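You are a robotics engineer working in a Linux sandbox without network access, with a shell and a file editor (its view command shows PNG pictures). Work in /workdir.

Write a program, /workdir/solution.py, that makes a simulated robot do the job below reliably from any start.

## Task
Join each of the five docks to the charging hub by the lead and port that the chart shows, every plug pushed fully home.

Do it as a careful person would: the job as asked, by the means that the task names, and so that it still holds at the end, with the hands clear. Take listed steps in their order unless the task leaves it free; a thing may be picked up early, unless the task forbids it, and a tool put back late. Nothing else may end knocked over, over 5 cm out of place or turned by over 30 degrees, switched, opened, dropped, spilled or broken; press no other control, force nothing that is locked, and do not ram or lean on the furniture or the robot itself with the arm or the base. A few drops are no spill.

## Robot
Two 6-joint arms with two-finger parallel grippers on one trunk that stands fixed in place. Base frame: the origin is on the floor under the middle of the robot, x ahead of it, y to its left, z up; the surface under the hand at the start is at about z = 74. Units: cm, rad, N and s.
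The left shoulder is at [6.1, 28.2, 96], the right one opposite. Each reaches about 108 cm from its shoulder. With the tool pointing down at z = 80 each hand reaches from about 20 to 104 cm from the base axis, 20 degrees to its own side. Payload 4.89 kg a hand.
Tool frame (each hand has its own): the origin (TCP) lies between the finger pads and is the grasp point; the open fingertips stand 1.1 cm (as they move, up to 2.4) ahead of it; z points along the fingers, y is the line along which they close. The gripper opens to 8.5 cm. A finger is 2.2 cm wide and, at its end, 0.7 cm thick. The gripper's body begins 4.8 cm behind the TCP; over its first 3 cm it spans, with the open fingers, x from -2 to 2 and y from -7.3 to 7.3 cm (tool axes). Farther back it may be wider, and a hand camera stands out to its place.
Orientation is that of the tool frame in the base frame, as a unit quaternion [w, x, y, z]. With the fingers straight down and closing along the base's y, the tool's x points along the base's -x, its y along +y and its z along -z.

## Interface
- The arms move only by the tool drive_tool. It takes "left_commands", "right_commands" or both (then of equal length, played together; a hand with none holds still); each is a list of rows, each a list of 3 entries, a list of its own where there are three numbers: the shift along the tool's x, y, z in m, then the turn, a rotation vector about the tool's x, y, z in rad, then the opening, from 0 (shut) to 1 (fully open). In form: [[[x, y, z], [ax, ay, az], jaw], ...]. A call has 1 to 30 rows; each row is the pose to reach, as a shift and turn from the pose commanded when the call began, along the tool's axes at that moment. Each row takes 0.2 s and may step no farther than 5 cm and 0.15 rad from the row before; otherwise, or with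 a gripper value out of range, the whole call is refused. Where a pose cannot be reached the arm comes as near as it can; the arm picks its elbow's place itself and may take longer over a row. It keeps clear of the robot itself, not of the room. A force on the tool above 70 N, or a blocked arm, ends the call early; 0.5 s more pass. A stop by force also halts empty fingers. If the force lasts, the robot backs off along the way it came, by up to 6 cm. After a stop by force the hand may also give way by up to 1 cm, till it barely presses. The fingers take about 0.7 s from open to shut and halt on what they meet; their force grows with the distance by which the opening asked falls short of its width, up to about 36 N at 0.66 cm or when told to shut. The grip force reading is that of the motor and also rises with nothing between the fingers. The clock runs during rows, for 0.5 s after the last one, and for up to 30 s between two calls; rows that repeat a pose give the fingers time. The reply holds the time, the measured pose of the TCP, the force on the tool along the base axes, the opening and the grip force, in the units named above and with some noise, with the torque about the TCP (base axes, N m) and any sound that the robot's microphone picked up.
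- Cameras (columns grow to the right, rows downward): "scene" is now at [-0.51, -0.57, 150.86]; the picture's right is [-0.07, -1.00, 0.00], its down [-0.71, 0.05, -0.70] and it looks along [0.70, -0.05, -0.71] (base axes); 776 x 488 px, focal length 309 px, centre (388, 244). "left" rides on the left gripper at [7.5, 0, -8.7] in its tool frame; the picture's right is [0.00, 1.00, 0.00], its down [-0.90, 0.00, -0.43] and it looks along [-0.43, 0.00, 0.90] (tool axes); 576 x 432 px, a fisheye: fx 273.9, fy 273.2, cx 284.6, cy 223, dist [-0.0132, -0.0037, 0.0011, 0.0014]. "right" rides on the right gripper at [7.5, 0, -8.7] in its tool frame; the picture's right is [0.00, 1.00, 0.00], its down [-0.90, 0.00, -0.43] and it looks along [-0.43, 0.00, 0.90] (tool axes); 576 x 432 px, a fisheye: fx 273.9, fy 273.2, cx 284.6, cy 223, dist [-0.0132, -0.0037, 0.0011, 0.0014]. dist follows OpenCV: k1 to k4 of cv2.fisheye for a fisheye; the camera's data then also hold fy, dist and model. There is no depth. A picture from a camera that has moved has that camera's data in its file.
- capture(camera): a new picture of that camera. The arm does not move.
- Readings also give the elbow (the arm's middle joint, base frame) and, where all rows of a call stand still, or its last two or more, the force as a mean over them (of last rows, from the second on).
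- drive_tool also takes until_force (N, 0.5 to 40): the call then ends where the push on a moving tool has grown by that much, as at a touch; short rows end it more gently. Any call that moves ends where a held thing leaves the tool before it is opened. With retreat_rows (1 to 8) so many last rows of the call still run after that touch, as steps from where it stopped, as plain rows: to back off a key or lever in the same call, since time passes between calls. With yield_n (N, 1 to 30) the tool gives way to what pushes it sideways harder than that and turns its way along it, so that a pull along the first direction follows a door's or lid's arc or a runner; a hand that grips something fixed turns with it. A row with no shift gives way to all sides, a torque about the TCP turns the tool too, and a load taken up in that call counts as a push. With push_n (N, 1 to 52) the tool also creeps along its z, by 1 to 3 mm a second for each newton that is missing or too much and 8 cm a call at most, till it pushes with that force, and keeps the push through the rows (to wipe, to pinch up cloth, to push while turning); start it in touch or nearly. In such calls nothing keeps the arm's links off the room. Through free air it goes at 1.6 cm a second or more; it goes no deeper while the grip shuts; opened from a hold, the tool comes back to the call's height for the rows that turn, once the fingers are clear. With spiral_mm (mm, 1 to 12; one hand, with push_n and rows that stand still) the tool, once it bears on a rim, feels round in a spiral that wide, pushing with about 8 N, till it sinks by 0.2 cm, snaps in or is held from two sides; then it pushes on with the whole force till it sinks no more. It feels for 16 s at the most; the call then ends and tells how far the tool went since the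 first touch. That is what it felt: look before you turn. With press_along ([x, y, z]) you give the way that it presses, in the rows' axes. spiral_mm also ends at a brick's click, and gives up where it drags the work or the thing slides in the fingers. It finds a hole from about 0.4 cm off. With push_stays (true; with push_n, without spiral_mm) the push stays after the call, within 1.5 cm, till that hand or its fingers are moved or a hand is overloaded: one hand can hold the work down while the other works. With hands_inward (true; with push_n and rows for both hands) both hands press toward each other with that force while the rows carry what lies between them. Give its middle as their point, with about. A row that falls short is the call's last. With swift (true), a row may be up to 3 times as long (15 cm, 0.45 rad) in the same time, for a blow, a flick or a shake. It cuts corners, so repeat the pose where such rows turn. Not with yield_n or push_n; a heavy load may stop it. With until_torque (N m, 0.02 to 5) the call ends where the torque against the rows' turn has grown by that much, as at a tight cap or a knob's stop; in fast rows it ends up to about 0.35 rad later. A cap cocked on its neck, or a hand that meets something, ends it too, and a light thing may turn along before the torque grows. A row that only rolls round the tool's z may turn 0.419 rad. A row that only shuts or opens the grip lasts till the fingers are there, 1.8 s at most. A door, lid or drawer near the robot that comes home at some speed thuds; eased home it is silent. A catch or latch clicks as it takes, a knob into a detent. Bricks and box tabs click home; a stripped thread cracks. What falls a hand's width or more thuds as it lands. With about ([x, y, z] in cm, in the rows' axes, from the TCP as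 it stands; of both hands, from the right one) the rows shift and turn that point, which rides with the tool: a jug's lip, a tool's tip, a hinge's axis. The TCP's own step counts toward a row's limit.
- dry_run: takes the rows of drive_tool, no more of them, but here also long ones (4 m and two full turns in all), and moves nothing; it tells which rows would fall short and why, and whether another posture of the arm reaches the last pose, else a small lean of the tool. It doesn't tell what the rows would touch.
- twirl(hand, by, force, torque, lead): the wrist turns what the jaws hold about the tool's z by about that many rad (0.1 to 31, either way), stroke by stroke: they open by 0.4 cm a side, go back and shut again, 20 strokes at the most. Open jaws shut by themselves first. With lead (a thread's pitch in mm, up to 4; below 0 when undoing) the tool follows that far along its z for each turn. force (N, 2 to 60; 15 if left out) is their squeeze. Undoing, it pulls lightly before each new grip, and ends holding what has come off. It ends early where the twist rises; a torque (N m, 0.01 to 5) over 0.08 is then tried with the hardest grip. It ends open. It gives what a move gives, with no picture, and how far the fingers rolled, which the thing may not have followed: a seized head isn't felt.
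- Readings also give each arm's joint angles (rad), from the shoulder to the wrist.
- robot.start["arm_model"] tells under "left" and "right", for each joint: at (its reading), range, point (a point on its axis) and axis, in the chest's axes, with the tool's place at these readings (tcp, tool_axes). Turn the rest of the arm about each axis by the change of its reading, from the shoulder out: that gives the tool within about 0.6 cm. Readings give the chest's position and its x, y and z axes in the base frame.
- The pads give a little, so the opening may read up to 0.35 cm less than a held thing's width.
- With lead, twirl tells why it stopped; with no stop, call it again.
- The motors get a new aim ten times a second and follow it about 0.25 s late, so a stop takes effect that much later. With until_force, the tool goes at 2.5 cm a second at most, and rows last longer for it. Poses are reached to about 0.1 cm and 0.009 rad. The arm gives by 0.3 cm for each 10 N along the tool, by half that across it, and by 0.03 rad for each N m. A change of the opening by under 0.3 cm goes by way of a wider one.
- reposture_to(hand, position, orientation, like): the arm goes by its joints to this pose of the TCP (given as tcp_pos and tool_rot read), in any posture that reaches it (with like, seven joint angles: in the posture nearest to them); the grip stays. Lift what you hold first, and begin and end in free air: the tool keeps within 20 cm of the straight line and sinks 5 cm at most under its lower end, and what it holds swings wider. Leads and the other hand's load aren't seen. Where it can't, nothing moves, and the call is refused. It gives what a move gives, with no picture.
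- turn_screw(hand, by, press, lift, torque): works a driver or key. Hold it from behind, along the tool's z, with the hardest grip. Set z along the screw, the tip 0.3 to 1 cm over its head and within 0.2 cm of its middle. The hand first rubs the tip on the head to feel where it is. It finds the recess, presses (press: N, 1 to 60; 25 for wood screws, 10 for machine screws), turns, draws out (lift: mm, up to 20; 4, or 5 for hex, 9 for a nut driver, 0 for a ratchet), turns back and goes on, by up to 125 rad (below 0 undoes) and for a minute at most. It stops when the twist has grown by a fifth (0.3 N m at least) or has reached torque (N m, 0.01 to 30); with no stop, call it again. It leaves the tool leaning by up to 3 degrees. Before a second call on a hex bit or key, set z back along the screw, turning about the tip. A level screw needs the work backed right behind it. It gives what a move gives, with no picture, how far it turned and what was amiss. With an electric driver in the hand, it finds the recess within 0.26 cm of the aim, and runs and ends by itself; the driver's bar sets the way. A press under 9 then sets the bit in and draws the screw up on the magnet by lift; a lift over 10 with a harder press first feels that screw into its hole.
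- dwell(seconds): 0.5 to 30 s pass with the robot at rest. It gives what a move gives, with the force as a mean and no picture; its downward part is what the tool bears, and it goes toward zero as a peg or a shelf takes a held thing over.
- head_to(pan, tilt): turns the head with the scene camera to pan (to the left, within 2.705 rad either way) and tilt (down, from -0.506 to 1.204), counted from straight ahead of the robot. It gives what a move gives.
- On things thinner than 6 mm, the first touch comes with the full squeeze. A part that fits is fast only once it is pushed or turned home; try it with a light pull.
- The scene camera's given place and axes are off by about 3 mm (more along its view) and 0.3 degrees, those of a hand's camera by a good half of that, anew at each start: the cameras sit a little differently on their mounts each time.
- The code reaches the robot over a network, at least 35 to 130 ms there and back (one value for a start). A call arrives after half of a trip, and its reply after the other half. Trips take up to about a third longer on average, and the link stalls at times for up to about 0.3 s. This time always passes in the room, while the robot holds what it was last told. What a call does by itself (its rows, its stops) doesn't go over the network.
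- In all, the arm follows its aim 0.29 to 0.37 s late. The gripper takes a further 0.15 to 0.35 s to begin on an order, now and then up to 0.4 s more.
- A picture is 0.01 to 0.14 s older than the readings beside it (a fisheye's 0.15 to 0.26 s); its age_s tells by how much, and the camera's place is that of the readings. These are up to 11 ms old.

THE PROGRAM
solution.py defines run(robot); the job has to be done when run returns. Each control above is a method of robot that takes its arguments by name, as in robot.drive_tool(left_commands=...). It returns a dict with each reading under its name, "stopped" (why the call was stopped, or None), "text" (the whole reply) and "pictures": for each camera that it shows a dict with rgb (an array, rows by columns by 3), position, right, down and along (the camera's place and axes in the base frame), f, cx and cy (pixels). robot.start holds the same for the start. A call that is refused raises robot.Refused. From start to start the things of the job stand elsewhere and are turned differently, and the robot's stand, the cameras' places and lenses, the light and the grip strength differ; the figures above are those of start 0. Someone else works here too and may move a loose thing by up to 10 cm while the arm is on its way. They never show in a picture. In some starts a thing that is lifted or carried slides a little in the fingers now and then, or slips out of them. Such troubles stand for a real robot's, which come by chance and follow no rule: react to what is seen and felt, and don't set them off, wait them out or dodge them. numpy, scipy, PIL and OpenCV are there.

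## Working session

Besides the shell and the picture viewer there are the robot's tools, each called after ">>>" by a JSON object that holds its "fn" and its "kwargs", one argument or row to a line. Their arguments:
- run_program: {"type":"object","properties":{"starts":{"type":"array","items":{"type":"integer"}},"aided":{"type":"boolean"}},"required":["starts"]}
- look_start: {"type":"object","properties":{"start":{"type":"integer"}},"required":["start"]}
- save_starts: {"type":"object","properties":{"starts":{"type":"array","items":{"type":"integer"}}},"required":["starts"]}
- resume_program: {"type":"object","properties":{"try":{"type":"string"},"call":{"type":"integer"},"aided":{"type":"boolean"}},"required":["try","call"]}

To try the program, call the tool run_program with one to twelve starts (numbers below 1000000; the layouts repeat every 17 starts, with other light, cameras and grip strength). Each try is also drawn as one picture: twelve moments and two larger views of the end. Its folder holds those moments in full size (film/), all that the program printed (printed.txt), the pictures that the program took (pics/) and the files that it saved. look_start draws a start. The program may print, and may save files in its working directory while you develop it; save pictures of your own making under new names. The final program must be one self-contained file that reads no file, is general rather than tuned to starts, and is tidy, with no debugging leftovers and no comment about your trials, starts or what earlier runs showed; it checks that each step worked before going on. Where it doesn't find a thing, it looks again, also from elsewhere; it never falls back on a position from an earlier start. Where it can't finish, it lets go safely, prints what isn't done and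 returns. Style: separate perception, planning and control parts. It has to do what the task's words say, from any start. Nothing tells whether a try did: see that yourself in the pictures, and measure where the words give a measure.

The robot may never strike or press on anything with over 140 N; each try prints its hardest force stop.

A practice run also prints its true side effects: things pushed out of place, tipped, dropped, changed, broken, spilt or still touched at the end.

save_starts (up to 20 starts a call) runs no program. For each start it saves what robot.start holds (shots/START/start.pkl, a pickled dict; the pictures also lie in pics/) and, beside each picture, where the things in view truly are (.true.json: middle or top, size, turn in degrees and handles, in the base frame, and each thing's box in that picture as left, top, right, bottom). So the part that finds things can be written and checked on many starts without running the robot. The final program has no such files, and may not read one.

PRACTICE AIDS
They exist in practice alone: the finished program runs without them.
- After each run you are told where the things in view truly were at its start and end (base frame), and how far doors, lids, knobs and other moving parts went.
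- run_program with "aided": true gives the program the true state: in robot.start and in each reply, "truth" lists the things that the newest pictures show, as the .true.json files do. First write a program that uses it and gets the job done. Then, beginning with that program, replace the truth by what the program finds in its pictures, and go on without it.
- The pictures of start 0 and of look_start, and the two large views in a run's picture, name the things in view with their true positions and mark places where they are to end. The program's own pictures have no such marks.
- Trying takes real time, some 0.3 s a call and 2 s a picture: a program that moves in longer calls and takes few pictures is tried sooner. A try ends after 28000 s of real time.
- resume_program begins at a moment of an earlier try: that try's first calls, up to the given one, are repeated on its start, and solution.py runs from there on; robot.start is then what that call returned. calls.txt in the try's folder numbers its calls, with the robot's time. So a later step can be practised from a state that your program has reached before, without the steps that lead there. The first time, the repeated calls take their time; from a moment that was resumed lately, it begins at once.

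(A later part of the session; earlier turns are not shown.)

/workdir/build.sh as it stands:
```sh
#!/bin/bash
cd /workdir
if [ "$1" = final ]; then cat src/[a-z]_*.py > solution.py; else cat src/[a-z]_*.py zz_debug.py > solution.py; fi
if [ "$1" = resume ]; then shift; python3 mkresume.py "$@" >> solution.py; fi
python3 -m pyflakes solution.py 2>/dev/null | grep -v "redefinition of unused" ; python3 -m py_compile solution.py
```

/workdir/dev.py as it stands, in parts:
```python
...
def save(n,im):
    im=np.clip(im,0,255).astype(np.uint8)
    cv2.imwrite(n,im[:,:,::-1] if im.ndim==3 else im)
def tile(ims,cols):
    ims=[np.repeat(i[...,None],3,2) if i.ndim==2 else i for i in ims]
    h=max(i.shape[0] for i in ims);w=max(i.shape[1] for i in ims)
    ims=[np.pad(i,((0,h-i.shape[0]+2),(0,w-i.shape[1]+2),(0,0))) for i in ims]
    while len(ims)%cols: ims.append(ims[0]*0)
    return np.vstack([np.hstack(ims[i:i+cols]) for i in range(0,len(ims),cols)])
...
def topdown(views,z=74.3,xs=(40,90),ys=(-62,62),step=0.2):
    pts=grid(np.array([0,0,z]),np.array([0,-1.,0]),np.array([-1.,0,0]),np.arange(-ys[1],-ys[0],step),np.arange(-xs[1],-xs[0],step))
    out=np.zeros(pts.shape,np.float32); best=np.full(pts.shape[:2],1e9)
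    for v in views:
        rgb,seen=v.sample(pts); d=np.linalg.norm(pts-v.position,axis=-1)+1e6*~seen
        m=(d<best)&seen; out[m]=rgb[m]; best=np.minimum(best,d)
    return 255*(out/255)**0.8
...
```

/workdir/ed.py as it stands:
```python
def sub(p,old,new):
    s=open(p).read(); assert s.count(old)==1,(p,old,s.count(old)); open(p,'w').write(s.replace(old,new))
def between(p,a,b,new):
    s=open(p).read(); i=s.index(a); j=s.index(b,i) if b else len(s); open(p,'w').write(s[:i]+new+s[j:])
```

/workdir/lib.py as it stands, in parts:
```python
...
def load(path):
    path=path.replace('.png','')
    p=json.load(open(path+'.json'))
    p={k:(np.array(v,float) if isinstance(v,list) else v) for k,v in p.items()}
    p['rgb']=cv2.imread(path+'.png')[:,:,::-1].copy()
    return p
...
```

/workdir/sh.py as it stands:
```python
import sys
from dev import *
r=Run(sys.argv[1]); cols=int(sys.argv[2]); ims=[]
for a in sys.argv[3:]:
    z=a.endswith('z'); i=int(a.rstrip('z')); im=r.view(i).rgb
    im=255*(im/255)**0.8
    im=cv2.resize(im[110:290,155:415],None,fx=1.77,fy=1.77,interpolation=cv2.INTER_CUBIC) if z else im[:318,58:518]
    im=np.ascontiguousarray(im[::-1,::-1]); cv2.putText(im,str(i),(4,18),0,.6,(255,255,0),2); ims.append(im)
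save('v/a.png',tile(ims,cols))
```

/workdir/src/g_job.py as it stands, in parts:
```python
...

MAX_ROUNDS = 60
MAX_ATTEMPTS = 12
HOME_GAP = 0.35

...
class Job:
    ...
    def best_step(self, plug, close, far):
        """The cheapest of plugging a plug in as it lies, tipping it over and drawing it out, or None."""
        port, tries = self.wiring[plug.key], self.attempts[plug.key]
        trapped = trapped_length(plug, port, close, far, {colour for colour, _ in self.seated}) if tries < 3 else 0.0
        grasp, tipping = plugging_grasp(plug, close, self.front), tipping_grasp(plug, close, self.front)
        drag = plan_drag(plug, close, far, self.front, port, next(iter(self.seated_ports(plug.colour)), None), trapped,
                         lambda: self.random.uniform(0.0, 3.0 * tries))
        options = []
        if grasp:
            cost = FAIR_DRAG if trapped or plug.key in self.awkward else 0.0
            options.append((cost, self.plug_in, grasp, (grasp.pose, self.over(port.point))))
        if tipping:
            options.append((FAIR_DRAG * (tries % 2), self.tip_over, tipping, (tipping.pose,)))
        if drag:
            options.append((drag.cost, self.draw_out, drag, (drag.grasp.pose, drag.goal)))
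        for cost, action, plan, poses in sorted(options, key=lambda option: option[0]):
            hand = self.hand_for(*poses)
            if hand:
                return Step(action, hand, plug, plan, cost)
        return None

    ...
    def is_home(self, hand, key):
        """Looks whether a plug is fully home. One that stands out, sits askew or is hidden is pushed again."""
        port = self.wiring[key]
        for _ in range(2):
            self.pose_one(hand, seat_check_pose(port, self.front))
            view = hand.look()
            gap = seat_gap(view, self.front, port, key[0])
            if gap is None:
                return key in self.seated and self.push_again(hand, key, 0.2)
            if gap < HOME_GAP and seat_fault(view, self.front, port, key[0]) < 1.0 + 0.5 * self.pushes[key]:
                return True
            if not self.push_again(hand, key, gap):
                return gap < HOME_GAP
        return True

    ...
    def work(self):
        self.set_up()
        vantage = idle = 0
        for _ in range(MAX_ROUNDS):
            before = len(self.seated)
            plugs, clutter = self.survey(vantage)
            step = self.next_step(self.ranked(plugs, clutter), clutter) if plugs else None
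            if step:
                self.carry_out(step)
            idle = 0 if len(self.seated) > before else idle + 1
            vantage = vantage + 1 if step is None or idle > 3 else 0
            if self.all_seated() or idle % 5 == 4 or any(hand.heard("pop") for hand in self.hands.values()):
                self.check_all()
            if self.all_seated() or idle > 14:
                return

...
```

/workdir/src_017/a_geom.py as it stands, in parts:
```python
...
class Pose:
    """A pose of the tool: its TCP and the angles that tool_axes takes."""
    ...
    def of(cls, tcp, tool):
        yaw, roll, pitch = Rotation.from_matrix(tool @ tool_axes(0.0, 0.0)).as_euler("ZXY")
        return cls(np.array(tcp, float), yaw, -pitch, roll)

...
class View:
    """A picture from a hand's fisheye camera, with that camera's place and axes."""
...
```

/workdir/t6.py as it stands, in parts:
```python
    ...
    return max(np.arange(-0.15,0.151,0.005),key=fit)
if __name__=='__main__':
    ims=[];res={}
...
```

```bash
cd /workdir && python3 sh.py 019_start114 4 80 87 97 108 126 131 142 166 179 186 196 204; grep -n "SURVEY\|> carry_out" runs/019_start114/log.txt | tail -32 | cut -c1-150
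```

```text
336: SURVEY bw(77,27,0.2 m0.02 c2.45) bs(76,20,0.3 m0.01 c2.45) yw(75,14,-0.2 m0.03 c3.92) ys(74,7,-0.2 m0.04 c2.24)
350: > carry_out [Step(plug_in l:ys c0)]
385: SURVEY bw(77,27,0.2 m0.09 c1.43) bs(77,20,0.1 m0.01 c1.57) yw(76,14,-0.9 m0.04 c2.24)
405: > carry_out [Step(draw_out l:bw c11)]
423: SURVEY bw(62,23,0.3 m0.08 c2.61) bs(66,19,0.2 m0.02 c5.60) yw(70,16,-0.4E m0.05 c1.59)
436: > carry_out [Step(tip_over l:yw c0)]
452: SURVEY bw(64,25,0.3 m0.09 c2.95) bs(67,21,0.5 m0.02 c4.02) yw(70,15,-0.6E m0.04 c1.82)
465: > carry_out [Step(draw_out l:yw c11)]
483: SURVEY bw(64,25,-3.1 m0.18 c2.67) bs(67,20,0.5 m0.01 c1.47) yw(68,12,-0.4E m0.04 c1.46)
496: > carry_out [Step(tip_over l:yw c0)]
564: SURVEY bw(64,26,0.3 m0.16 c2.87) bs(67,20,0.5 m0.02 c0.80) yw(68,12,-0.5E m0.04 c0.59)
578: > carry_out [Step(plug_in l:bs c0)]
613: SURVEY bw(64,25,0.3 m0.21 c4.00) yw(68,12,-0.5E m0.17 c2.17)
625: > carry_out [Step(draw_out l:yw c10)]
643: SURVEY bw(64,28,1.2 m0.02 c5.45) yw(62,15,-1.4E m0.09 c4.85)
656: > carry_out [Step(draw_out l:bw c22)]
674: SURVEY bw(66,22,1.5 m0.03 c3.24) yw(67,13,-1.2E m0.06 c2.34)
705: > carry_out [Step(tip_over l:yw c0)]
720: SURVEY bw(66,22,1.5 m0.02 c3.37) yw(67,13,-1.2E m0.05 c2.43)
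757: > carry_out [Step(draw_out l:bw c31)]
830: SURVEY bw(69,20,1.6 m0.05 c1.36) yw(71,12,-1.2 m0.17 c2.64)
861: > carry_out [Step(draw_out l:yw c23)]
879: SURVEY bw(72,31,1.1 m0.02 c1.98) yw(69,29,-2.0 m0.12 c3.07)
891: > carry_out [Step(draw_out l:bw c9)]
910: SURVEY bw(65,23,1.1 m0.02 c5.20) yw(62,21,-2.3 m0.05 c3.62)
922: > carry_out [Step(draw_out l:yw c13)]
935: SURVEY bw(65,23,1.2 m0.01 c5.32) yw(62,21,-2.3 m0.08 c3.45)
948: > carry_out [Step(draw_out l:yw c13)]
966: SURVEY bw(65,23,1.2 m0.01 c0.18) yw(57,28,-1.3 m0.07 c0.21)
979: > carry_out [Step(plug_in l:bw c0)]
1013: SURVEY yw(57,28,-1.3 m0.15 c2.04)
1026: > carry_out [Step(plug_in l:yw c0)]
```

View /workdir/v/a.png

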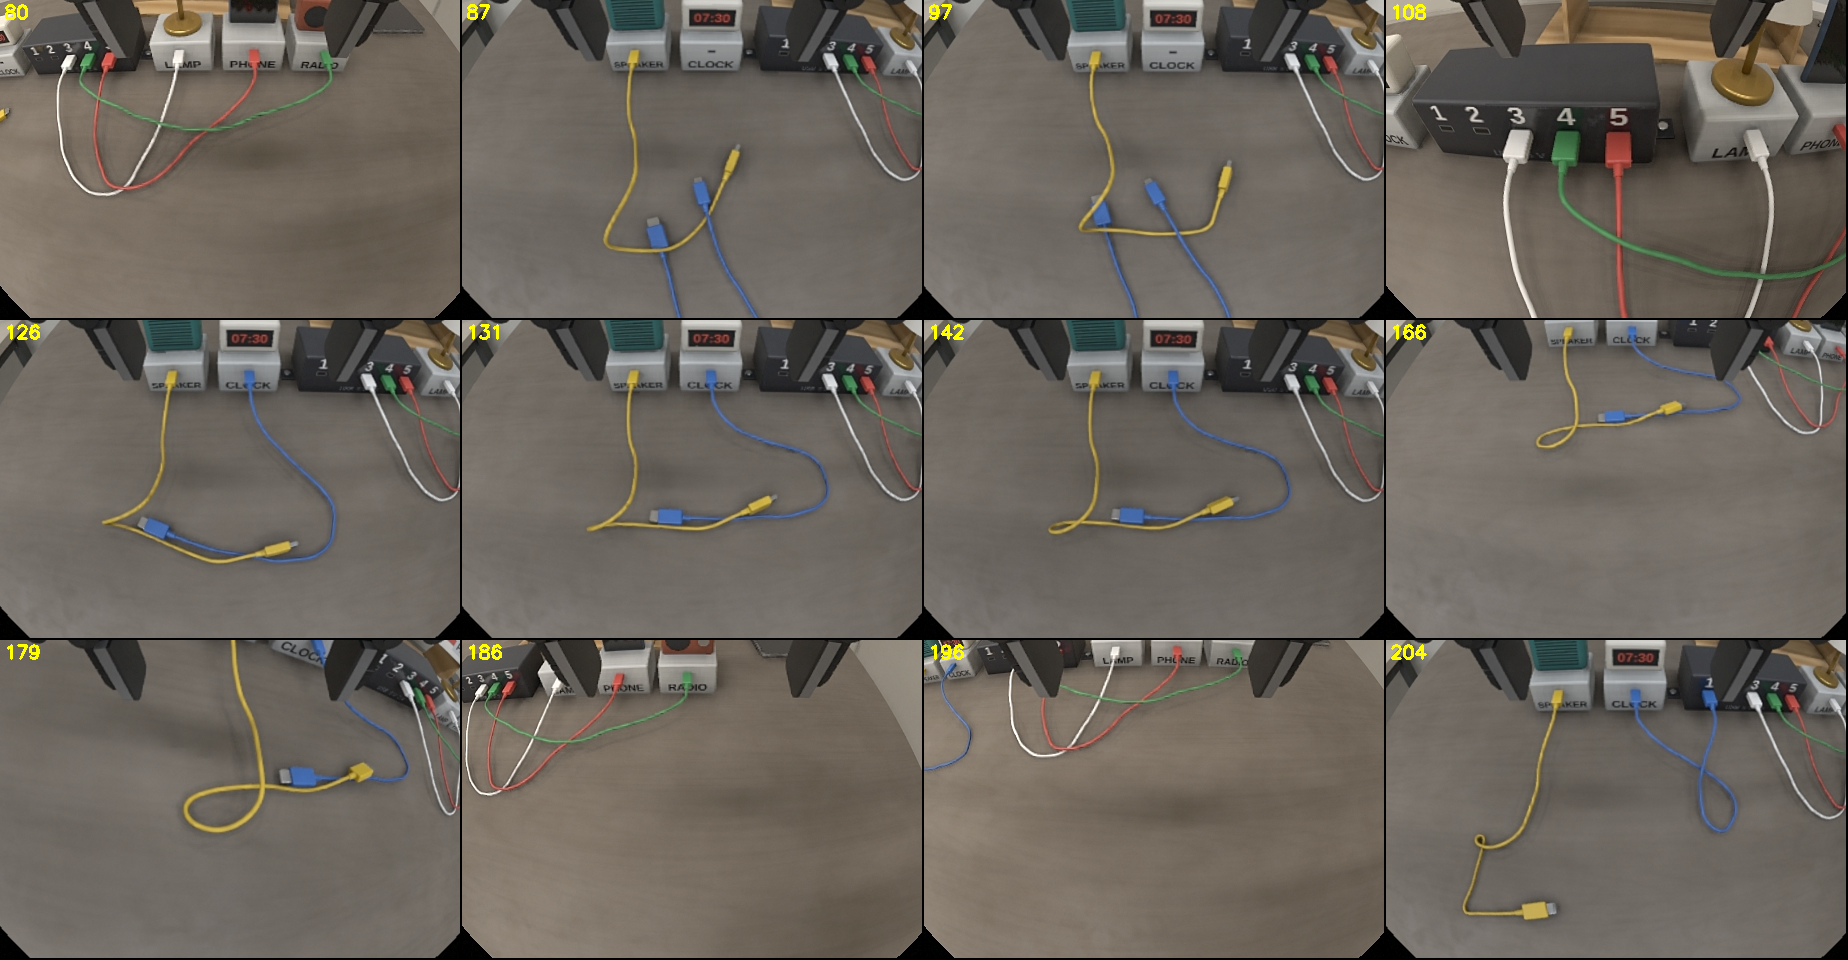

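```bash
cd /workdir && python3 - <<'E'
from ed import *
g='src/g_job.py'
sub(g,'''MAX_ROUNDS = 60
MAX_ATTEMPTS = 12
''','''MAX_ROUNDS = 80
MAX_IDLE_ROUNDS = 25
MAX_ATTEMPTS = 20
''')
sub(g,"idle > 14:","idle >= MAX_IDLE_ROUNDS:")
sub(g,"                return gap < HOME_GAP\n","                return key in self.seated and gap < HOME_GAP\n")
sub(g,"self.random.uniform(0.0, 3.0 * tries))","self.random.uniform(0.0, 3.0 * min(tries, 10)))")
E
./build.sh final; awk 'length>120{print FILENAME": "FNR": "length}' solution.py; rm -rf src_020; cp -r src src_020; grep -n "truth\|open(\|import" solution.py
```

```text
6:import functools
7:import itertools
8:from collections import Counter
9:from collections.abc import Callable
10:from dataclasses import dataclass, field, replace
12:import cv2
13:import numpy as np
14:from scipy import ndimage
15:from scipy.optimize import least_squares, linear_sum_assignment
16:from scipy.spatial import cKDTree
17:from scipy.spatial.transform import Rotation
```

>>> {"fn": "run_program", "kwargs": {
  "starts": [131,132,133,134,135,136,137,138,139]
}}

```text
start 131: the program ran to its end; ended at 1800 s after 1175 calls; force stops 0; side effects: none; picture: runs/020_start131/film.png
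truly, at the start (base frame, cm): yellow lead middle [63.2, 12.3, 74.3]; yellow wide plug middle [75.5, 14.2, 74.4], turned -99.0 degrees; yellow small plug middle [74.1, 6.5, 74.4], turned -101.0 degrees; blue lead middle [65.0, 21.1, 74.3]; blue wide plug middle [76.9, 26.8, 74.4], turned -80.0 degrees; blue small plug middle [76.1, 19.6, 74.4], turned -73.0 degrees; white lead middle [60.6, -15.1, 74.2]; white wide plug middle [73.0, -16.0, 74.4], turned -113.0 degrees; white small plug middle [69.8, -23.4, 74.4], turned -113.0 degrees; red lead middle [67.2, -9.1, 74.2]; red wide plug middle [77.3, -5.8, 74.4], turned -72.0 degrees; red small plug middle [79.7, -13.4, 74.4], turned -72.0 degrees; green lead middle [67.6, -40.8, 74.2]; green wide plug middle [76.8, -32.4, 74.4], turned -66.0 degrees; green small plug middle [79.9, -39.8, 74.4], turned -66.0 degrees
truly, at the end (base frame, cm): yellow lead middle [73.2, 29.0, 75.3]; yellow wide plug middle [71.8, 21.1, 74.9], turned 115.0 degrees; yellow small plug middle [83.6, 28.0, 78.0], turned -90.0 degrees; blue lead middle [74.3, 9.7, 76.4]; blue wide plug middle [83.7, 7.2, 78.0], turned -90.0 degrees; blue small plug middle [83.6, 17.5, 78.0], turned -90.0 degrees; white lead middle [72.6, -8.9, 75.9]; white wide plug middle [83.7, 0.0, 78.0], turned -90.0 degrees; white small plug middle [83.6, -17.5, 78.0], turned -90.0 degrees; red lead middle [73.3, -15.5, 76.1]; red wide plug middle [83.7, -7.2, 78.0], turned -90.0 degrees; red small plug middle [83.6, -27.5, 78.0], turned -90.0 degrees; green lead middle [76.4, -20.5, 77.1]; green wide plug middle [83.7, -3.6, 78.0], turned -90.0 degrees; green small plug middle [83.6, -37.5, 78.0], turned -90.0 degrees
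Not done: the wide plug of the yellow lead is not home.

start 132: the program ran to its end; ended at 752 s after 439 calls; force stops 0; side effects: none; picture: runs/020_start132/film.png
truly, at the start (base frame, cm): yellow lead middle [60.2, 29.9, 74.2]; yellow wide plug middle [72.3, 32.1, 74.4], turned -101.0 degrees; yellow small plug middle [71.3, 24.1, 74.4], turned -99.0 degrees; blue lead middle [51.6, 39.4, 74.3]; blue wide plug middle [64.7, 40.4, 74.4], turned -105.0 degrees; blue small plug middle [60.8, 30.9, 74.5], turned -110.0 degrees; white lead middle [53.0, -1.6, 74.3]; white wide plug middle [59.9, 9.0, 74.5], turned -52.0 degrees; white small plug middle [64.7, 2.3, 74.4], turned -53.0 degrees; red lead middle [62.6, 8.0, 74.2]; red wide plug middle [73.9, 13.4, 74.4], turned -83.0 degrees; red small plug middle [74.8, 5.5, 74.4], turned -83.0 degrees; green lead middle [60.3, -28.6, 74.2]; green wide plug middle [69.2, -19.8, 74.4], turned -64.0 degrees; green small plug middle [72.6, -27.1, 74.4], turned -64.0 degrees
truly, at the end (base frame, cm): yellow lead middle [70.8, 30.7, 76.3]; yellow wide plug middle [78.7, 18.6, 78.0], turned -90.0 degrees; yellow small plug middle [78.6, 43.0, 78.0], turned -90.0 degrees; blue lead middle [68.4, 27.0, 76.1]; blue wide plug middle [78.7, 22.2, 78.0], turned -90.0 degrees; blue small plug middle [78.6, 32.5, 78.0], turned -90.0 degrees; white lead middle [67.6, 5.9, 76.1]; white wide plug middle [78.7, 15.0, 78.0], turned -90.0 degrees; white small plug middle [78.6, -2.5, 78.0], turned -90.0 degrees; red lead middle [67.9, -2.5, 75.8]; red wide plug middle [78.7, 7.8, 78.0], turned -90.0 degrees; red small plug middle [78.6, -12.5, 78.0], turned -90.0 degrees; green lead middle [71.4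, -5.5, 77.0]; green wide plug middle [78.7, 11.4, 78.0], turned -90.0 degrees; green small plug middle [78.6, -22.5, 78.0], turned -90.0 degrees

start 133: the program ran to its end; ended at 1618 s after 1002 calls; force stops 0; side effects: none; picture: runs/020_start133/film.png
truly, at the start (base frame, cm): yellow lead middle [60.4, 13.0, 74.2]; yellow wide plug middle [70.2, 20.7, 74.4], turned -71.0 degrees; yellow small plug middle [72.8, 13.1, 74.4], turned -71.0 degrees; blue lead middle [58.1, 28.0, 74.2]; blue wide plug middle [68.6, 34.7, 74.4], turned -76.0 degrees; blue small plug middle [70.4, 26.9, 74.4], turned -76.0 degrees; white lead middle [55.7, -6.7, 74.3]; white wide plug middle [67.1, -1.3, 74.4], turned -86.0 degrees; white small plug middle [67.8, -9.4, 74.4], turned -82.0 degrees; red lead middle [61.5, 0.5, 74.2]; red wide plug middle [73.0, 5.2, 74.4], turned -85.0 degrees; red small plug middle [73.5, -2.8, 74.4], turned -85.0 degrees; green lead middle [61.7, -34.4, 74.2]; green wide plug middle [71.8, -27.1, 74.4], turned -73.0 degrees; green small plug middle [74.0, -34.8, 74.4], turned -73.0 degrees
truly, at the end (base frame, cm): yellow lead middle [71.5, 20.6, 76.5]; yellow wide plug middle [78.7, 8.6, 78.0], turned -90.0 degrees; yellow small plug middle [78.6, 33.0, 78.0], turned -90.0 degrees; blue lead middle [72.0, 23.1, 75.5]; blue wide plug middle [78.7, 12.2, 78.0], turned -90.0 degrees; blue small plug middle [72.6, 34.0, 74.5], turned 65.0 degrees; white lead middle [68.2, -6.1, 75.9]; white wide plug middle [78.7, 5.0, 78.0], turned -90.0 degrees; white small plug middle [78.6, -12.5, 78.0], turned -90.0 degrees; red lead middle [68.2, -10.7, 76.0]; red wide plug middle [78.7, -2.2, 78.0], turned -90.0 degrees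; red small plug middle [78.6, -22.5, 78.0], turned -90.0 degrees; green lead middle [71.4, -15.5, 77.2]; green wide plug middle [78.7, 1.4, 78.0], turned -90.0 degrees; green small plug middle [78.6, -32.5, 78.0], turned -90.0 degrees
Not done: the small plug of the blue lead is not home.

start 134: the program ran to its end; ended at 769 s after 444 calls; force stops 0; side effects: none; picture: runs/020_start134/film.png
truly, at the start (base frame, cm): yellow lead middle [61.4, 19.7, 74.3]; yellow wide plug middle [72.6, 26.1, 74.4], turned -80.0 degrees; yellow small plug middle [73.3, 17.8, 74.5], turned -77.0 degrees; blue lead middle [60.7, 30.8, 74.2]; blue wide plug middle [68.9, 40.3, 74.4], turned -59.0 degrees; blue small plug middle [72.8, 33.3, 74.4], turned -59.0 degrees; white lead middle [54.7, -13.0, 74.2]; white wide plug middle [65.5, -6.6, 74.4], turned -78.0 degrees; white small plug middle [67.0, -14.5, 74.4], turned -78.0 degrees; red lead middle [61.3, 17.4, 74.4]; red wide plug middle [73.7, 11.6, 74.4], turned -123.0 degrees; red small plug middle [66.0, 7.0, 74.4], turned -130.0 degrees; green lead middle [53.4, -23.1, 74.2]; green wide plug middle [65.6, -20.4, 74.4], turned -97.0 degrees; green small plug middle [64.6, -28.4, 74.4], turned -97.0 degrees
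truly, at the end (base frame, cm): yellow lead middle [69.6, 26.3, 77.5]; yellow wide plug middle [78.7, 13.6, 78.0], turned -90.0 degrees; yellow small plug middle [78.6, 38.0, 78.0], turned -90.0 degrees; blue lead middle [68.4, 22.4, 76.0]; blue wide plug middle [78.7, 17.2, 78.0], turned -90.0 degrees; blue small plug middle [78.6, 27.5, 78.0], turned -90.0 degrees; white lead middle [68.1, -1.1, 76.1]; white wide plug middle [78.7, 10.0, 78.0], turned -90.0 degrees; white small plug middle [78.6, -7.5, 78.0], turned -90.0 degrees; red lead middle [68.4, -6.1, 76.1]; red wide plug middle [78.7, 2.8, 78.0], turned -90.0 degrees; red small plug middle [78.6, -17.5, 78.0], turned -90.0 degrees; green lead middle [71.4, -10.6, 77.2]; green wide plug middle [78.7, 6.4, 78.0], turned -90.0 degrees; green small plug middle [78.6, -27.5, 78.0], turned -90.0 degrees

start 135: the program ran to its end; ended at 719 s after 401 calls; force stops 0; side effects: none; picture: runs/020_start135/film.png
truly, at the start (base frame, cm): yellow lead middle [54.3, 20.6, 74.4]; yellow wide plug middle [66.7, 22.1, 74.4], turned -100.0 degrees; yellow small plug middle [65.0, 14.3, 74.4], turned -99.0 degrees; blue lead middle [53.1, 27.8, 74.2]; blue wide plug middle [62.0, 36.5, 74.4], turned -64.0 degrees; blue small plug middle [65.5, 29.3, 74.4], turned -65.0 degrees; white lead middle [51.4, -2.1, 74.3]; white wide plug middle [62.1, 4.6, 74.4], turned -79.0 degrees; white small plug middle [63.6, -3.2, 74.4], turned -79.0 degrees; red lead middle [59.6, -1.9, 74.2]; red wide plug middle [69.8, 5.6, 74.4], turned -73.0 degrees; red small plug middle [72.0, -2.1, 74.4], turned -73.0 degrees; green lead middle [52.6, -30.7, 74.2]; green wide plug middle [63.5, -24.5,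 74.4], turned -79.0 degrees; green small plug middle [64.9, -32.4, 74.4], turned -79.0 degrees
truly, at the end (base frame, cm): yellow lead middle [65.9, 25.0, 76.8]; yellow wide plug middle [73.7, 13.6, 78.0], turned -90.0 degrees; yellow small plug middle [73.6, 38.0, 78.0], turned -90.0 degrees; blue lead middle [63.7, 24.1, 76.0]; blue wide plug middle [73.7, 17.2, 78.0], turned -90.0 degrees; blue small plug middle [73.6, 27.5, 78.0], turned -90.0 degrees; white lead middle [62.6, 1.1, 75.9]; white wide plug middle [73.7, 10.0, 78.0], turned -90.0 degrees; white small plug middle [73.6, -7.5, 78.0], turned -90.0 degrees; red lead middle [62.9, -7.4, 75.9]; red wide plug middle [73.7, 2.8, 78.0], turned -90.0 degrees; red small plug middle [73.6, -17.5, 78.0], turned -90.0 degrees; green lead middle [66.3, -10.5, 77.1]; green wide plug middle [73.7, 6.4, 78.0], turned -90.0 degrees; green small plug middle [73.6, -27.5, 78.0], turned -90.0 degrees

start 136: the program ran to its end; ended at 808 s after 478 calls; force stops 0; side effects: none; picture: runs/020_start136/film.png
truly, at the start (base frame, cm): yellow lead middle [61.5, 6.0, 74.2]; yellow wide plug middle [69.6, 15.5, 74.4], turned -59.0 degrees; yellow small plug middle [73.6, 8.6, 74.4], turned -59.0 degrees; blue lead middle [67.0, 28.8, 74.2]; blue wide plug middle [78.2, 34.3, 74.4], turned -82.0 degrees; blue small plug middle [79.1, 26.4, 74.4], turned -82.0 degrees; white lead middle [61.8, -20.5, 74.2]; white wide plug middle [70.3, -11.3, 74.4], turned -62.0 degrees; white small plug middle [74.0, -18.4, 74.4], turned -62.0 degrees; red lead middle [66.4, -5.2, 74.2]; red wide plug middle [77.1, 1.4, 74.4], turned -77.0 degrees; red small plug middle [78.8, -6.5, 74.4], turned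 -77.0 degrees; green lead middle [63.7, -32.6, 74.2]; green wide plug middle [74.8, -26.7, 74.4], turned -80.0 degrees; green small plug middle [76.0, -34.6, 74.4], turned -80.0 degrees
truly, at the end (base frame, cm): yellow lead middle [79.8, 17.9, 77.9]; yellow wide plug middle [83.7, 8.6, 78.0], turned -90.0 degrees; yellow small plug middle [83.6, 33.0, 78.0], turned -90.0 degrees; blue lead middle [73.5, 18.3, 76.1]; blue wide plug middle [83.7, 12.2, 78.0], turned -90.0 degrees; blue small plug middle [83.6, 22.5, 78.0], turned -90.0 degrees; white lead middle [72.6, -3.6, 76.0]; white wide plug middle [83.7, 5.1, 78.0], turned -90.0 degrees; white small plug middle [83.6, -12.4, 78.0], turned -90.0 degrees; red lead middle [72.9, -12.2, 75.8]; red wide plug middle [83.7, -2.2, 78.0], turned -90.0 degrees; red small plug middle [83.6, -22.4, 78.0], turned -90.0 degrees; green lead middle [76.3, -15.5, 77.1]; green wide plug middle [83.7, 1.4, 78.0], turned -90.0 degrees; green small plug middle [83.6, -32.5, 78.0], turned -91.0 degrees

start 137: the program ran to its end; ended at 764 s after 422 calls; force stops 0; side effects: none; picture: runs/020_start137/film.png
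truly, at the start (base frame, cm): yellow lead middle [55.7, -8.1, 74.2]; yellow wide plug middle [66.5, -2.2, 74.4], turned -80.0 degrees; yellow small plug middle [68.2, -10.0, 74.4], turned -81.0 degrees; blue lead middle [47.1, 14.8, 74.2]; blue wide plug middle [58.9, 19.0, 74.4], turned -89.0 degrees; blue small plug middle [58.8, 11.0, 74.4], turned -89.0 degrees; white lead middle [53.5, -25.1, 74.2]; white wide plug middle [65.6, -22.2, 74.4], turned -95.0 degrees; white small plug middle [64.8, -30.2, 74.4], turned -95.0 degrees; red lead middle [56.2, -9.5, 74.4]; red wide plug middle [69.0, -6.3, 74.4], turned -91.0 degrees; red small plug middle [66.9, -14.1, 74.4], turned -93.0 degrees; green lead middle [53.8, -47.4, 74.2]; green wide plug middle [63.6, -39.7, 74.4], turned -71.0 degrees; green small plug middle [66.1, -47.2, 74.4], turned -71.0 degrees; charging chart middle [96.0, -15.1, 92.9], turned -80.0 degrees
truly, at the end (base frame, cm): yellow lead middle [65.5, 10.2, 76.9]; yellow wide plug middle [73.7, -1.4, 78.0], turned -90.0 degrees; yellow small plug middle [73.6, 23.0, 78.0], turned -90.0 degrees; blue lead middle [63.3, 8.4, 76.0]; blue wide plug middle [73.7, 2.2, 78.0], turned -90.0 degrees; blue small plug middle [73.6, 12.5, 78.0], turned -90.0 degrees; white lead middle [62.6, -13.7, 75.9]; white wide plug middle [73.7, -5.0, 78.0], turned -90.0 degrees; white small plug middle [73.6, -22.5, 78.0], turned -90.0 degrees; red lead middle [63.2, -23.1, 75.9]; red wide plug middle [73.7, -12.2, 78.0], turned -90.0 degrees; red small plug middle [73.6, -32.5, 78.0], turned -90.0 degrees; green lead middle [66.4, -25.5, 77.1]; green wide plug middle [73.7, -8.6, 78.0], turned -90.0 degrees; green small plug middle [73.6, -42.5, 78.0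], turned -90.0 degrees

start 138: the program ran to its end; ended at 697 s after 403 calls; force stops 0; side effects: none; picture: runs/020_start138/film.png
truly, at the start (base frame, cm): yellow lead middle [68.2, 13.0, 74.3]; yellow wide plug middle [80.4, 17.5, 74.4], turned -97.0 degrees; yellow small plug middle [79.3, 9.6, 74.4], turned -97.0 degrees; blue lead middle [56.3, 9.5, 74.2]; blue wide plug middle [65.9, 17.4, 74.4], turned -69.0 degrees; blue small plug middle [68.6, 9.9, 74.4], turned -69.0 degrees; white lead middle [65.4, -16.4, 74.2]; white wide plug middle [77.9, -15.6, 74.4], turned -105.0 degrees; white small plug middle [75.8, -23.3, 74.4], turned -105.0 degrees; red lead middle [67.1, -1.8, 74.2]; red wide plug middle [79.6, -0.8, 74.4], turned -104.0 degrees; red small plug middle [77.5, -8.6, 74.4], turned -104.0 degrees; green lead middle [65.9, -38.4, 74.2]; green wide plug middle [77.2, -33.1, 74.4], turned -83.0 degrees; green small plug middle [78.0, -41.1, 74.4], turned -83.0 degrees
truly, at the end (base frame, cm): yellow lead middle [76.1, 15.5, 76.7]; yellow wide plug middle [83.7, 3.6, 78.0], turned -90.0 degrees; yellow small plug middle [83.6, 28.0, 78.0], turned -90.0 degrees; blue lead middle [73.3, 12.8, 76.2]; blue wide plug middle [83.7, 7.2, 78.0], turned -90.0 degrees; blue small plug middle [83.6, 17.5, 78.0], turned -90.0 degrees; white lead middle [72.6, -8.8, 76.1]; white wide plug middle [83.7, 0.0, 78.0], turned -90.0 degrees; white small plug middle [83.6, -17.5, 78.0], turned -90.0 degrees; red lead middle [72.9, -17.4, 75.8]; red wide plug middle [83.7, -7.2, 78.0], turned -90.0 degrees; red small plug middle [83.6, -27.5, 78.0], turned -90.0 degrees; green lead middle [76.4, -20.5, 77.0]; green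 wide plug middle [83.7, -3.6, 78.0], turned -90.0 degrees; green small plug middle [83.6, -37.5, 78.0], turned -90.0 degrees

start 139: the program ran to its end; ended at 635 s after 379 calls; force stops 0; side effects: none; picture: runs/020_start139/film.png
truly, at the start (base frame, cm): yellow lead middle [68.8, 19.5, 74.2]; yellow wide plug middle [81.2, 20.7, 74.4], turned -103.0 degrees; yellow small plug middle [79.3, 13.0, 74.4], turned -103.0 degrees; blue lead middle [58.9, 34.1, 74.2]; blue wide plug middle [69.9, 40.1, 74.4], turned -80.0 degrees; blue small plug middle [71.1, 32.2, 74.4], turned -80.0 degrees; white lead middle [59.0, -4.1, 74.3]; white wide plug middle [69.0, 3.5, 74.4], turned -71.0 degrees; white small plug middle [71.4, -4.1, 74.4], turned -71.0 degrees; red lead middle [68.3, -6.4, 74.2]; red wide plug middle [78.3, 1.0, 74.4], turned -72.0 degrees; red small plug middle [80.7, -6.6, 74.4], turned -72.0 degrees; green lead middle [61.3, -24.8, 74.2]; green wide plug middle [72.7, -19.6, 74.4], turned -84.0 degrees; green small plug middle [73.4, -27.6, 74.4], turned -84.0 degrees
truly, at the end (base frame, cm): yellow lead middle [76.0, 25.6, 76.5]; yellow wide plug middle [83.7, 13.6, 78.0], turned -90.0 degrees; yellow small plug middle [83.6, 38.0, 78.0], turned -90.0 degrees; blue lead middle [73.4, 24.0, 76.2]; blue wide plug middle [83.7, 17.2, 78.0], turned -90.0 degrees; blue small plug middle [83.6, 27.5, 78.0], turned -90.0 degrees; white lead middle [72.6, 1.1, 76.0]; white wide plug middle [83.7, 10.0, 78.0], turned -90.0 degrees; white small plug middle [83.6, -7.5, 78.0], turned -90.0 degrees; red lead middle [72.9, -7.5, 75.9]; red wide plug middle [83.7, 2.8, 78.0], turned -90.0 degrees; red small plug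 middle [83.6, -17.5, 78.0], turned -90.0 degrees; green lead middle [76.4, -10.5, 77.1]; green wide plug middle [83.7, 6.4, 78.0], turned -90.0 degrees; green small plug middle [83.6, -27.5, 78.0], turned -90.0 degrees
```

```bash
cd /workdir; cat dev.py; ls runs/020_start131/pics | wc -l; ls runs/020_start131/pics | head -8; cat runs/020_start131/pics/$(ls runs/020_start131/pics | sed -n 21p); cat sv.py
```

```text
import glob,pickle,numpy as np,cv2
np.set_printoptions(precision=3,suppress=True,linewidth=200)
exec(''.join(open(f).read() for f in sorted(glob.glob('/workdir/src/[a-z]_*.py'))),globals())
def qR(q): return Rotation.from_quat([q[1],q[2],q[3],q[0]]).as_matrix()
def save(n,im):
    im=np.clip(im,0,255).astype(np.uint8)
    cv2.imwrite(n,im[:,:,::-1] if im.ndim==3 else im)
def tile(ims,cols):
    ims=[np.repeat(i[...,None],3,2) if i.ndim==2 else i for i in ims]
    h=max(i.shape[0] for i in ims);w=max(i.shape[1] for i in ims)
    ims=[np.pad(i,((0,h-i.shape[0]+2),(0,w-i.shape[1]+2),(0,0))) for i in ims]
    while len(ims)%cols: ims.append(ims[0]*0)
    return np.vstack([np.hstack(ims[i:i+cols]) for i in range(0,len(ims),cols)])
class Run:
    def __init__(s,d):
        s.d=glob.glob(f'/workdir/runs/{d}')[0]; s.log=pickle.load(open(s.d+'/log.pkl','rb'))
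        s.files=[f for f in sorted(glob.glob(s.d+'/pics/*.png'),key=lambda f:int(f.split('/')[-1].split('_')[0])) if not f.split('/')[-1].startswith('000_')]
        s.V=s.log['views']; s.files=s.files[-len(s.V):]
    def view(s,i):
        e=s.V[i]; p=dict(e['picture'],rgb=cv2.imread(s.files[i])[:,:,::-1])
        v=View(p,e['side'],Pose(e['tcp'],*e['angles']),e['opening'],e['mount']); v.truth=e['truth']; v.tag=e['tag']
        v.front=Front(*e['front']) if e['front'] else None
        return v
    def pic(s,i): v=s.view(i); return LeadPicture(v,v.front)
def topdown(views,z=74.3,xs=(40,90),ys=(-62,62),step=0.2):
    pts=grid(np.array([0,0,z]),np.array([0,-1.,0]),np.array([-1.,0,0]),np.arange(-ys[1],-ys[0],step),np.arange(-xs[1],-xs[0],step))
    out=np.zeros(pts.shape,np.float32); best=np.full(pts.shape[:2],1e9)
    for v in views:
        rgb,seen=v.sample(pts); d=np.linalg.norm(pts-v.position,axis=-1)+1e6*~seen
        m=(d<best)&seen; out[m]=rgb[m]; best=np.minimum(best,d)
    return 255*(out/255)**0.8
def surveys(r):
    V=r.V; return [i for i in range(len(V)-1) if V[i]['side']=='left' and V[i+1]['side']=='right' and V[i]['tag']=='work']
COL=dict(blue=(60,100,255),yellow=(255,220,0),white=(255,255,255),green=(0,220,0),red=(255,40,40))
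def inspections(r):
    V=r.V; I=[i for i in range(len(V)) if V[i]['tag']=='inspect']; return I[::3]
def handled(d):
    import re
    out=[]
    for l in open(glob.glob('/workdir/runs/'+d)[0]+'/log.txt'):
        m=re.search(r'> inspect \[\w+ Plug\((\w+) (\w+) \[(.*?)\] y(\S+)',l)
        if m: out.append(Plug(m.group(1),WIDE if m.group(2)=='wide' else SMALL,np.array(m.group(3).split(),float),float(m.group(4))))
    return out
class Canvas:
    def __init__(s,view,centre,half=12,k=16):
        s.c,s.h,s.k=centre,half,k
        s.im=np.ascontiguousarray(topdown([view],xs=(centre[0]-half,centre[0]+half),ys=(centre[1]-half,centre[1]+half),step=1/k))*0.7
    def px(s,p): return (int((s.c[1]+s.h-p[1])*s.k),int((s.c[0]+s.h-p[0])*s.k))
    def dots(s,pts,col=None,r=1):
        for p in pts:
            z=p[2]-TABLE_Z; c=col or ((0,255,255) if z<0.45 else (0,255,0) if z<0.75 else (255,160,0) if z<1.5 else (255,0,255))
            cv2.circle(s.im,s.px(p),r,c,-1)
    def poly(s,pts,col): cv2.polylines(s.im,[np.array([s.px(p) for p in pts])],True,col,1)
    def plug(s,p,col): s.poly(p.place([[1.3,p.breadth/2,0],[2.2,0,0],[1.3,-p.breadth/2,0],[-1.3,-p.breadth/2,0],[-1.3,p.breadth/2,0]]),col)
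    def grasp(s,pose,o,col):
        for g in (1,-1): s.poly(pose.place([[1.1,g*o/2,2.4],[1.1,g*(o/2+.7),2.4],[-1.1,g*(o/2+.7),2.4],[-1.1,g*o/2,2.4]]),col)
    def text(s,t): cv2.putText(s.im,t,(4,14),0,.45,(255,255,0),1)
626
000_left.json
000_left.png
000_right.json
000_right.png
000_scene.json
000_scene.png
002_left.json
002_left.png
{"position": [66.85, 2.57, 90.43], "right": [0.0958, 0.9954, -0.0035], "down": [0.4521, -0.0404, 0.891], "along": [0.8867, -0.0869, -0.4539], "f": 273.9, "cx": 284.6, "cy": 223.0, "fy": 273.2, "dist": [-0.0132, -0.0037, 0.0011, 0.0014], "model": "fisheye", "age_s": 0.231}import sys
from dev import *
ims=[]
for a in sys.argv[2:]:
    d,ks=a.split(':'); r=Run(d); S=surveys(r)
    for k in (range(len(S)) if ks=='all' else map(int,ks.split(','))):
        i=S[k]; im=np.ascontiguousarray(topdown([r.view(i),r.view(i+1)],step=0.25)); cv2.putText(im,f'{d[4:]} s{k} L{i}',(4,14),0,.45,(255,255,0),1); ims.append(im)
save('v/a.png',tile(ims,int(sys.argv[1])))
```

```bash
cd /workdir && cat > fv.py <<'E'
"""views of a run of the final build (no log)"""
import json,sys
from dev import *
class FRun:
    def __init__(s,d):
        s.d=glob.glob('/workdir/runs/'+d)[0]
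        fs=[f for f in glob.glob(s.d+'/pics/*.json') if not f.split('/')[-1].startswith('000') and 'true' not in f]
        s.F=sorted((int(f.split('/')[-1].split('_')[0]),f.split('_')[-1][:-5],f) for f in fs)
        s.J=[json.load(open(f[2])) for f in s.F]
    def pose(s,i):
        j=s.J[i]; C=np.array([j[k] for k in('right','down','along')]); L=np.array([[0,1,0],[-.9026,0,-.4305],[-.4305,0,.9026]])
        u,_,vt=np.linalg.svd(C.T@L); T=u@vt
        return Pose.of(np.array(j['position'])-T@[7.5,0,-8.7],T)
    def view(s,i,opening=8.5):
        p=dict(s.J[i],rgb=cv2.imread(s.F[i][2][:-4]+'png')[:,:,::-1]); return View(p,s.F[i][1],s.pose(i),opening,np.zeros(6))
    def surveys(s): return [i for i in range(len(s.F)-1) if s.F[i][1]=='left' and s.F[i+1][1]=='right' and abs(s.pose(i).tcp[2]-96)<0.7 and abs(s.pose(i).lean-0.25)<0.06]
if __name__=='__main__':
    r=FRun(sys.argv[1]); S=r.surveys(); print(len(S),[r.F[i][0] for i in S])
    a,b=int(sys.argv[2]),int(sys.argv[3]); ys=tuple(map(float,sys.argv[4:6])); xs=tuple(map(float,sys.argv[6:8]))
    ims=[]
    for k in range(a,min(b,len(S))):
        i=S[k]; im=np.ascontiguousarray(topdown([r.view(i),r.view(i+1)],xs=xs,ys=ys,step=0.16)); cv2.putText(im,f's{k} i{i} #{r.F[i][0]}',(4,14),0,.45,(255,255,0),1); ims.append(im)
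    save('v/a.png',tile(ims,6))
E
python3 fv.py 020_start131 6 36 0 48 48 88
```

```text
44 [30, 71, 105, 142, 177, 227, 263, 297, 334, 374, 399, 427, 503, 530, 553, 580, 605, 641, 670, 708, 736, 765, 793, 837, 866, 895, 925, 952, 1033, 1055, 1086, 1110, 1146, 1169, 1172, 1175, 1178, 1181, 1204, 1207, 1210, 1213, 1216, 1240]
```

View /workdir/v/a.png

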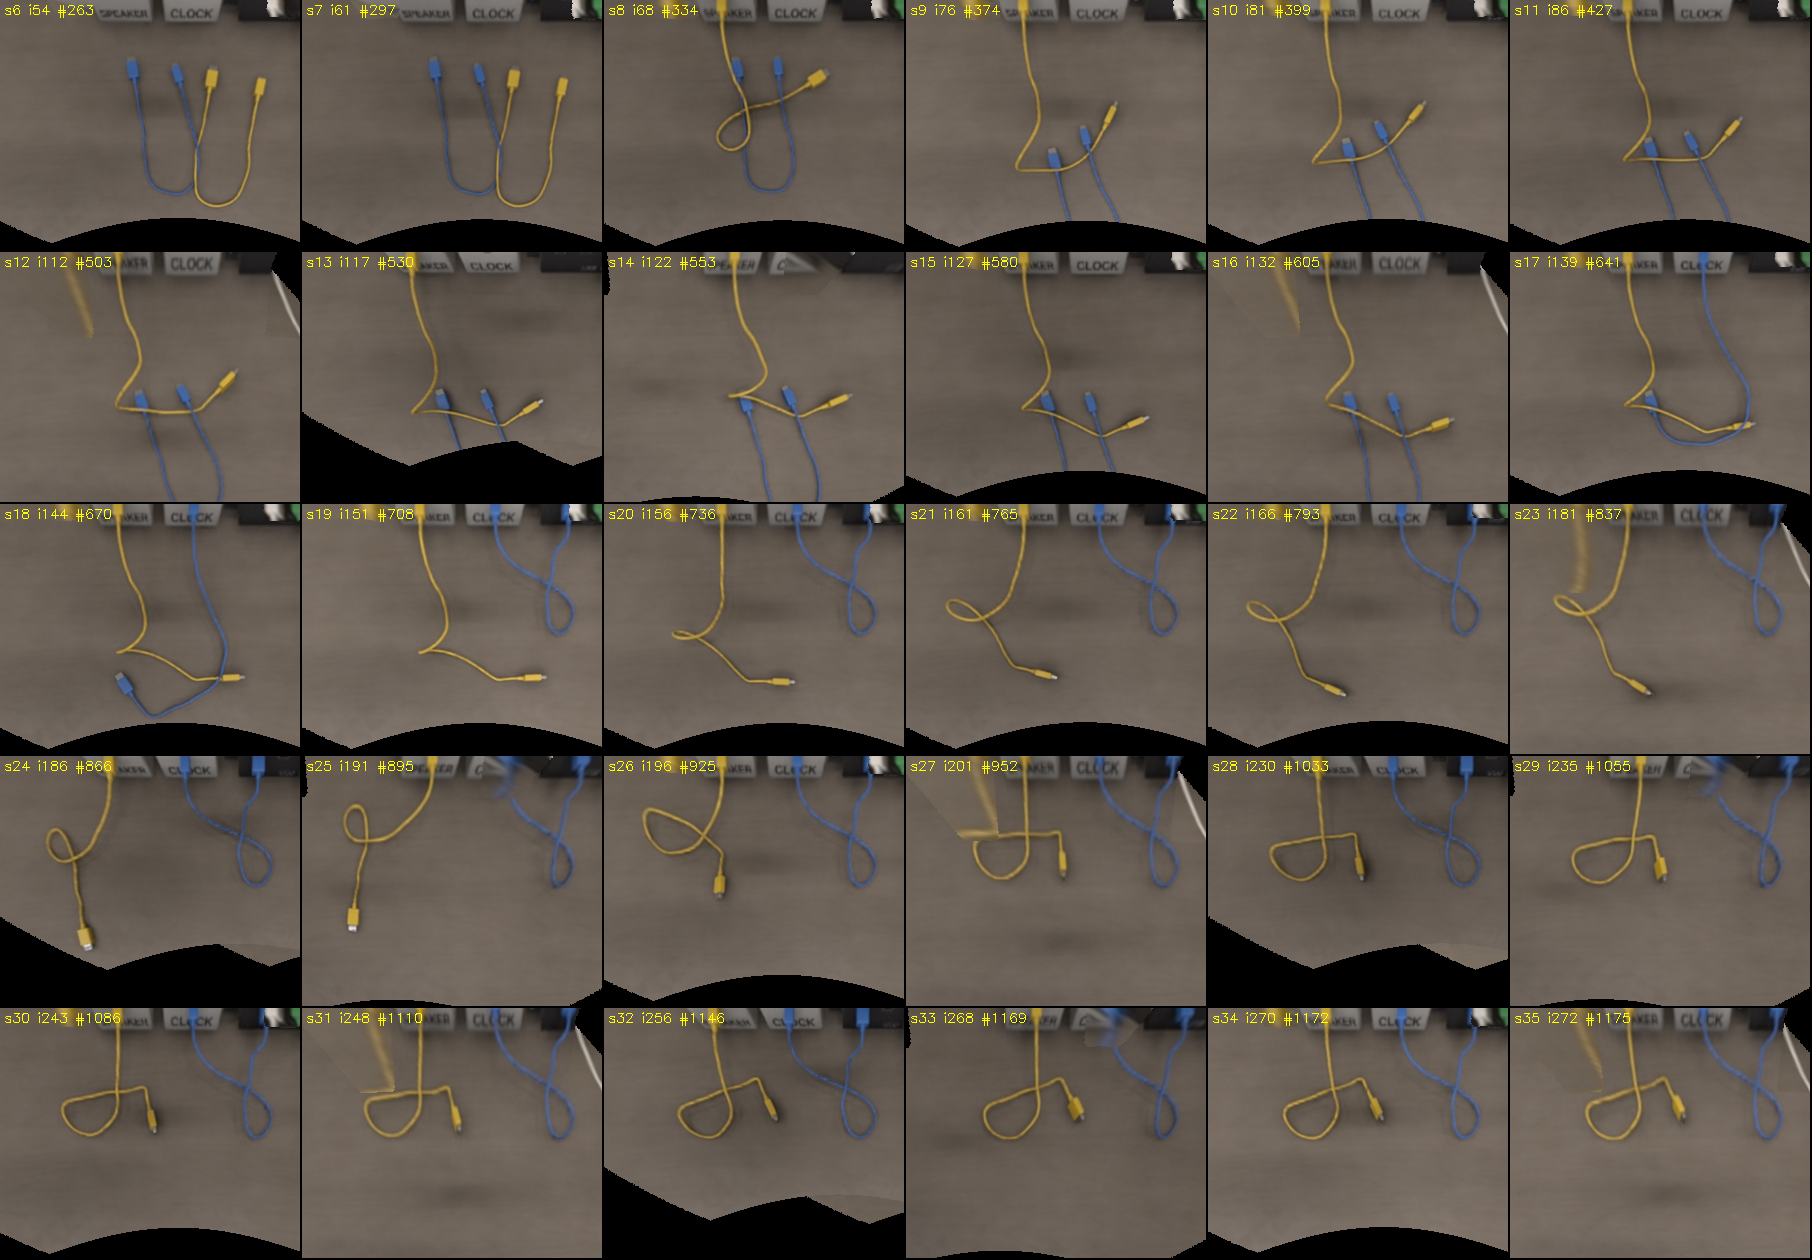

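```bash
cd /workdir && python3 fv.py 020_start133 6 36 0 48 48 88; python3 - <<'E'
import pickle
s=pickle.load(open('/workdir/shots/0/start.pkl','rb'))
for k in ('left','right'):
    m=s['arm_model'][k]; print(k,[j['range'] for j in m['joints']] if 'joints' in m else m)
E
```

```text
37 [30, 69, 111, 151, 186, 222, 256, 295, 332, 360, 415, 443, 477, 501, 528, 553, 602, 624, 651, 674, 703, 746, 773, 799, 826, 853, 908, 925, 942, 960, 977, 1030, 1033, 1036, 1039, 1042, 1065]
left {'at': [-0.00681, -0.02583, 0.0, 1.67028, 1.64445, 1.5708, -0.00681], 'range': [[-2.96706, 2.96706], [-1.65806, 1.95477], [0.0, 0.0], [0.03491, 2.86234], [-1.15192, 4.76475], [-2.96706, 2.96706], [-3.05433, 3.05433]], 'point': [[6.0, 42.0, 0.0], [6.09, 28.2, 0.0], [6.09, 28.2, 0.0], [4.91, 41.29, 42.49], [44.0, 41.56, 39.6], [44.09, 28.86, 39.6], [54.08, 28.93, 29.6]], 'axis': [[0.0, 0.0, -1.0], [-0.0068, 1.0, 0.0], [0.0, 0.0, 0.0], [-0.0068, 1.0, 0.0], [0.0068, -1.0, 0.0], [1.0, 0.0068, 0.0], [0.0, 0.0, 1.0]], 'slides': [False, False, False, False, False, False, False], 'tcp': [54.08, 28.93, 15.39], 'tool_axes': [[-1.0, 0.0, 0.0], [0.0, 1.0, 0.0], [0.0, 0.0, -1.0]]}
right {'at': [0.17052, 0.00471, 0.0, 1.67185, 1.67674, 1.5708, 0.17052], 'range': [[-2.96706, 2.96706], [-1.65806, 1.95477], [0.0, 0.0], [0.03491, 2.86234], [-1.15192, 4.76475], [-2.96706, 2.96706], [-3.05433, 3.05433]], 'point': [[6.0, -42.0, 0.0], [3.66, -28.4, 0.0], [3.66, -28.4, 0.0], [6.08, -41.28, 42.5], [44.49, -34.66, 38.36], [42.34, -22.14, 38.36], [52.19, -20.44, 28.36]], 'axis': [[0.0, 0.0, 1.0], [-0.1698, 0.9855, 0.0], [0.0, 0.0, 0.0], [-0.1698, 0.9855, 0.0], [0.1698, -0.9855, 0.0], [-0.9855, -0.1698, -0.0001], [0.0001, 0.0001, -1.0]], 'slides': [False, False, False, False, False, False, False], 'tcp': [52.19, -20.44, 14.16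], 'tool_axes': [[-1.0, 0.0, -0.0001], [0.0, 1.0, 0.0001], [0.0001, 0.0001, -1.0]]}
```

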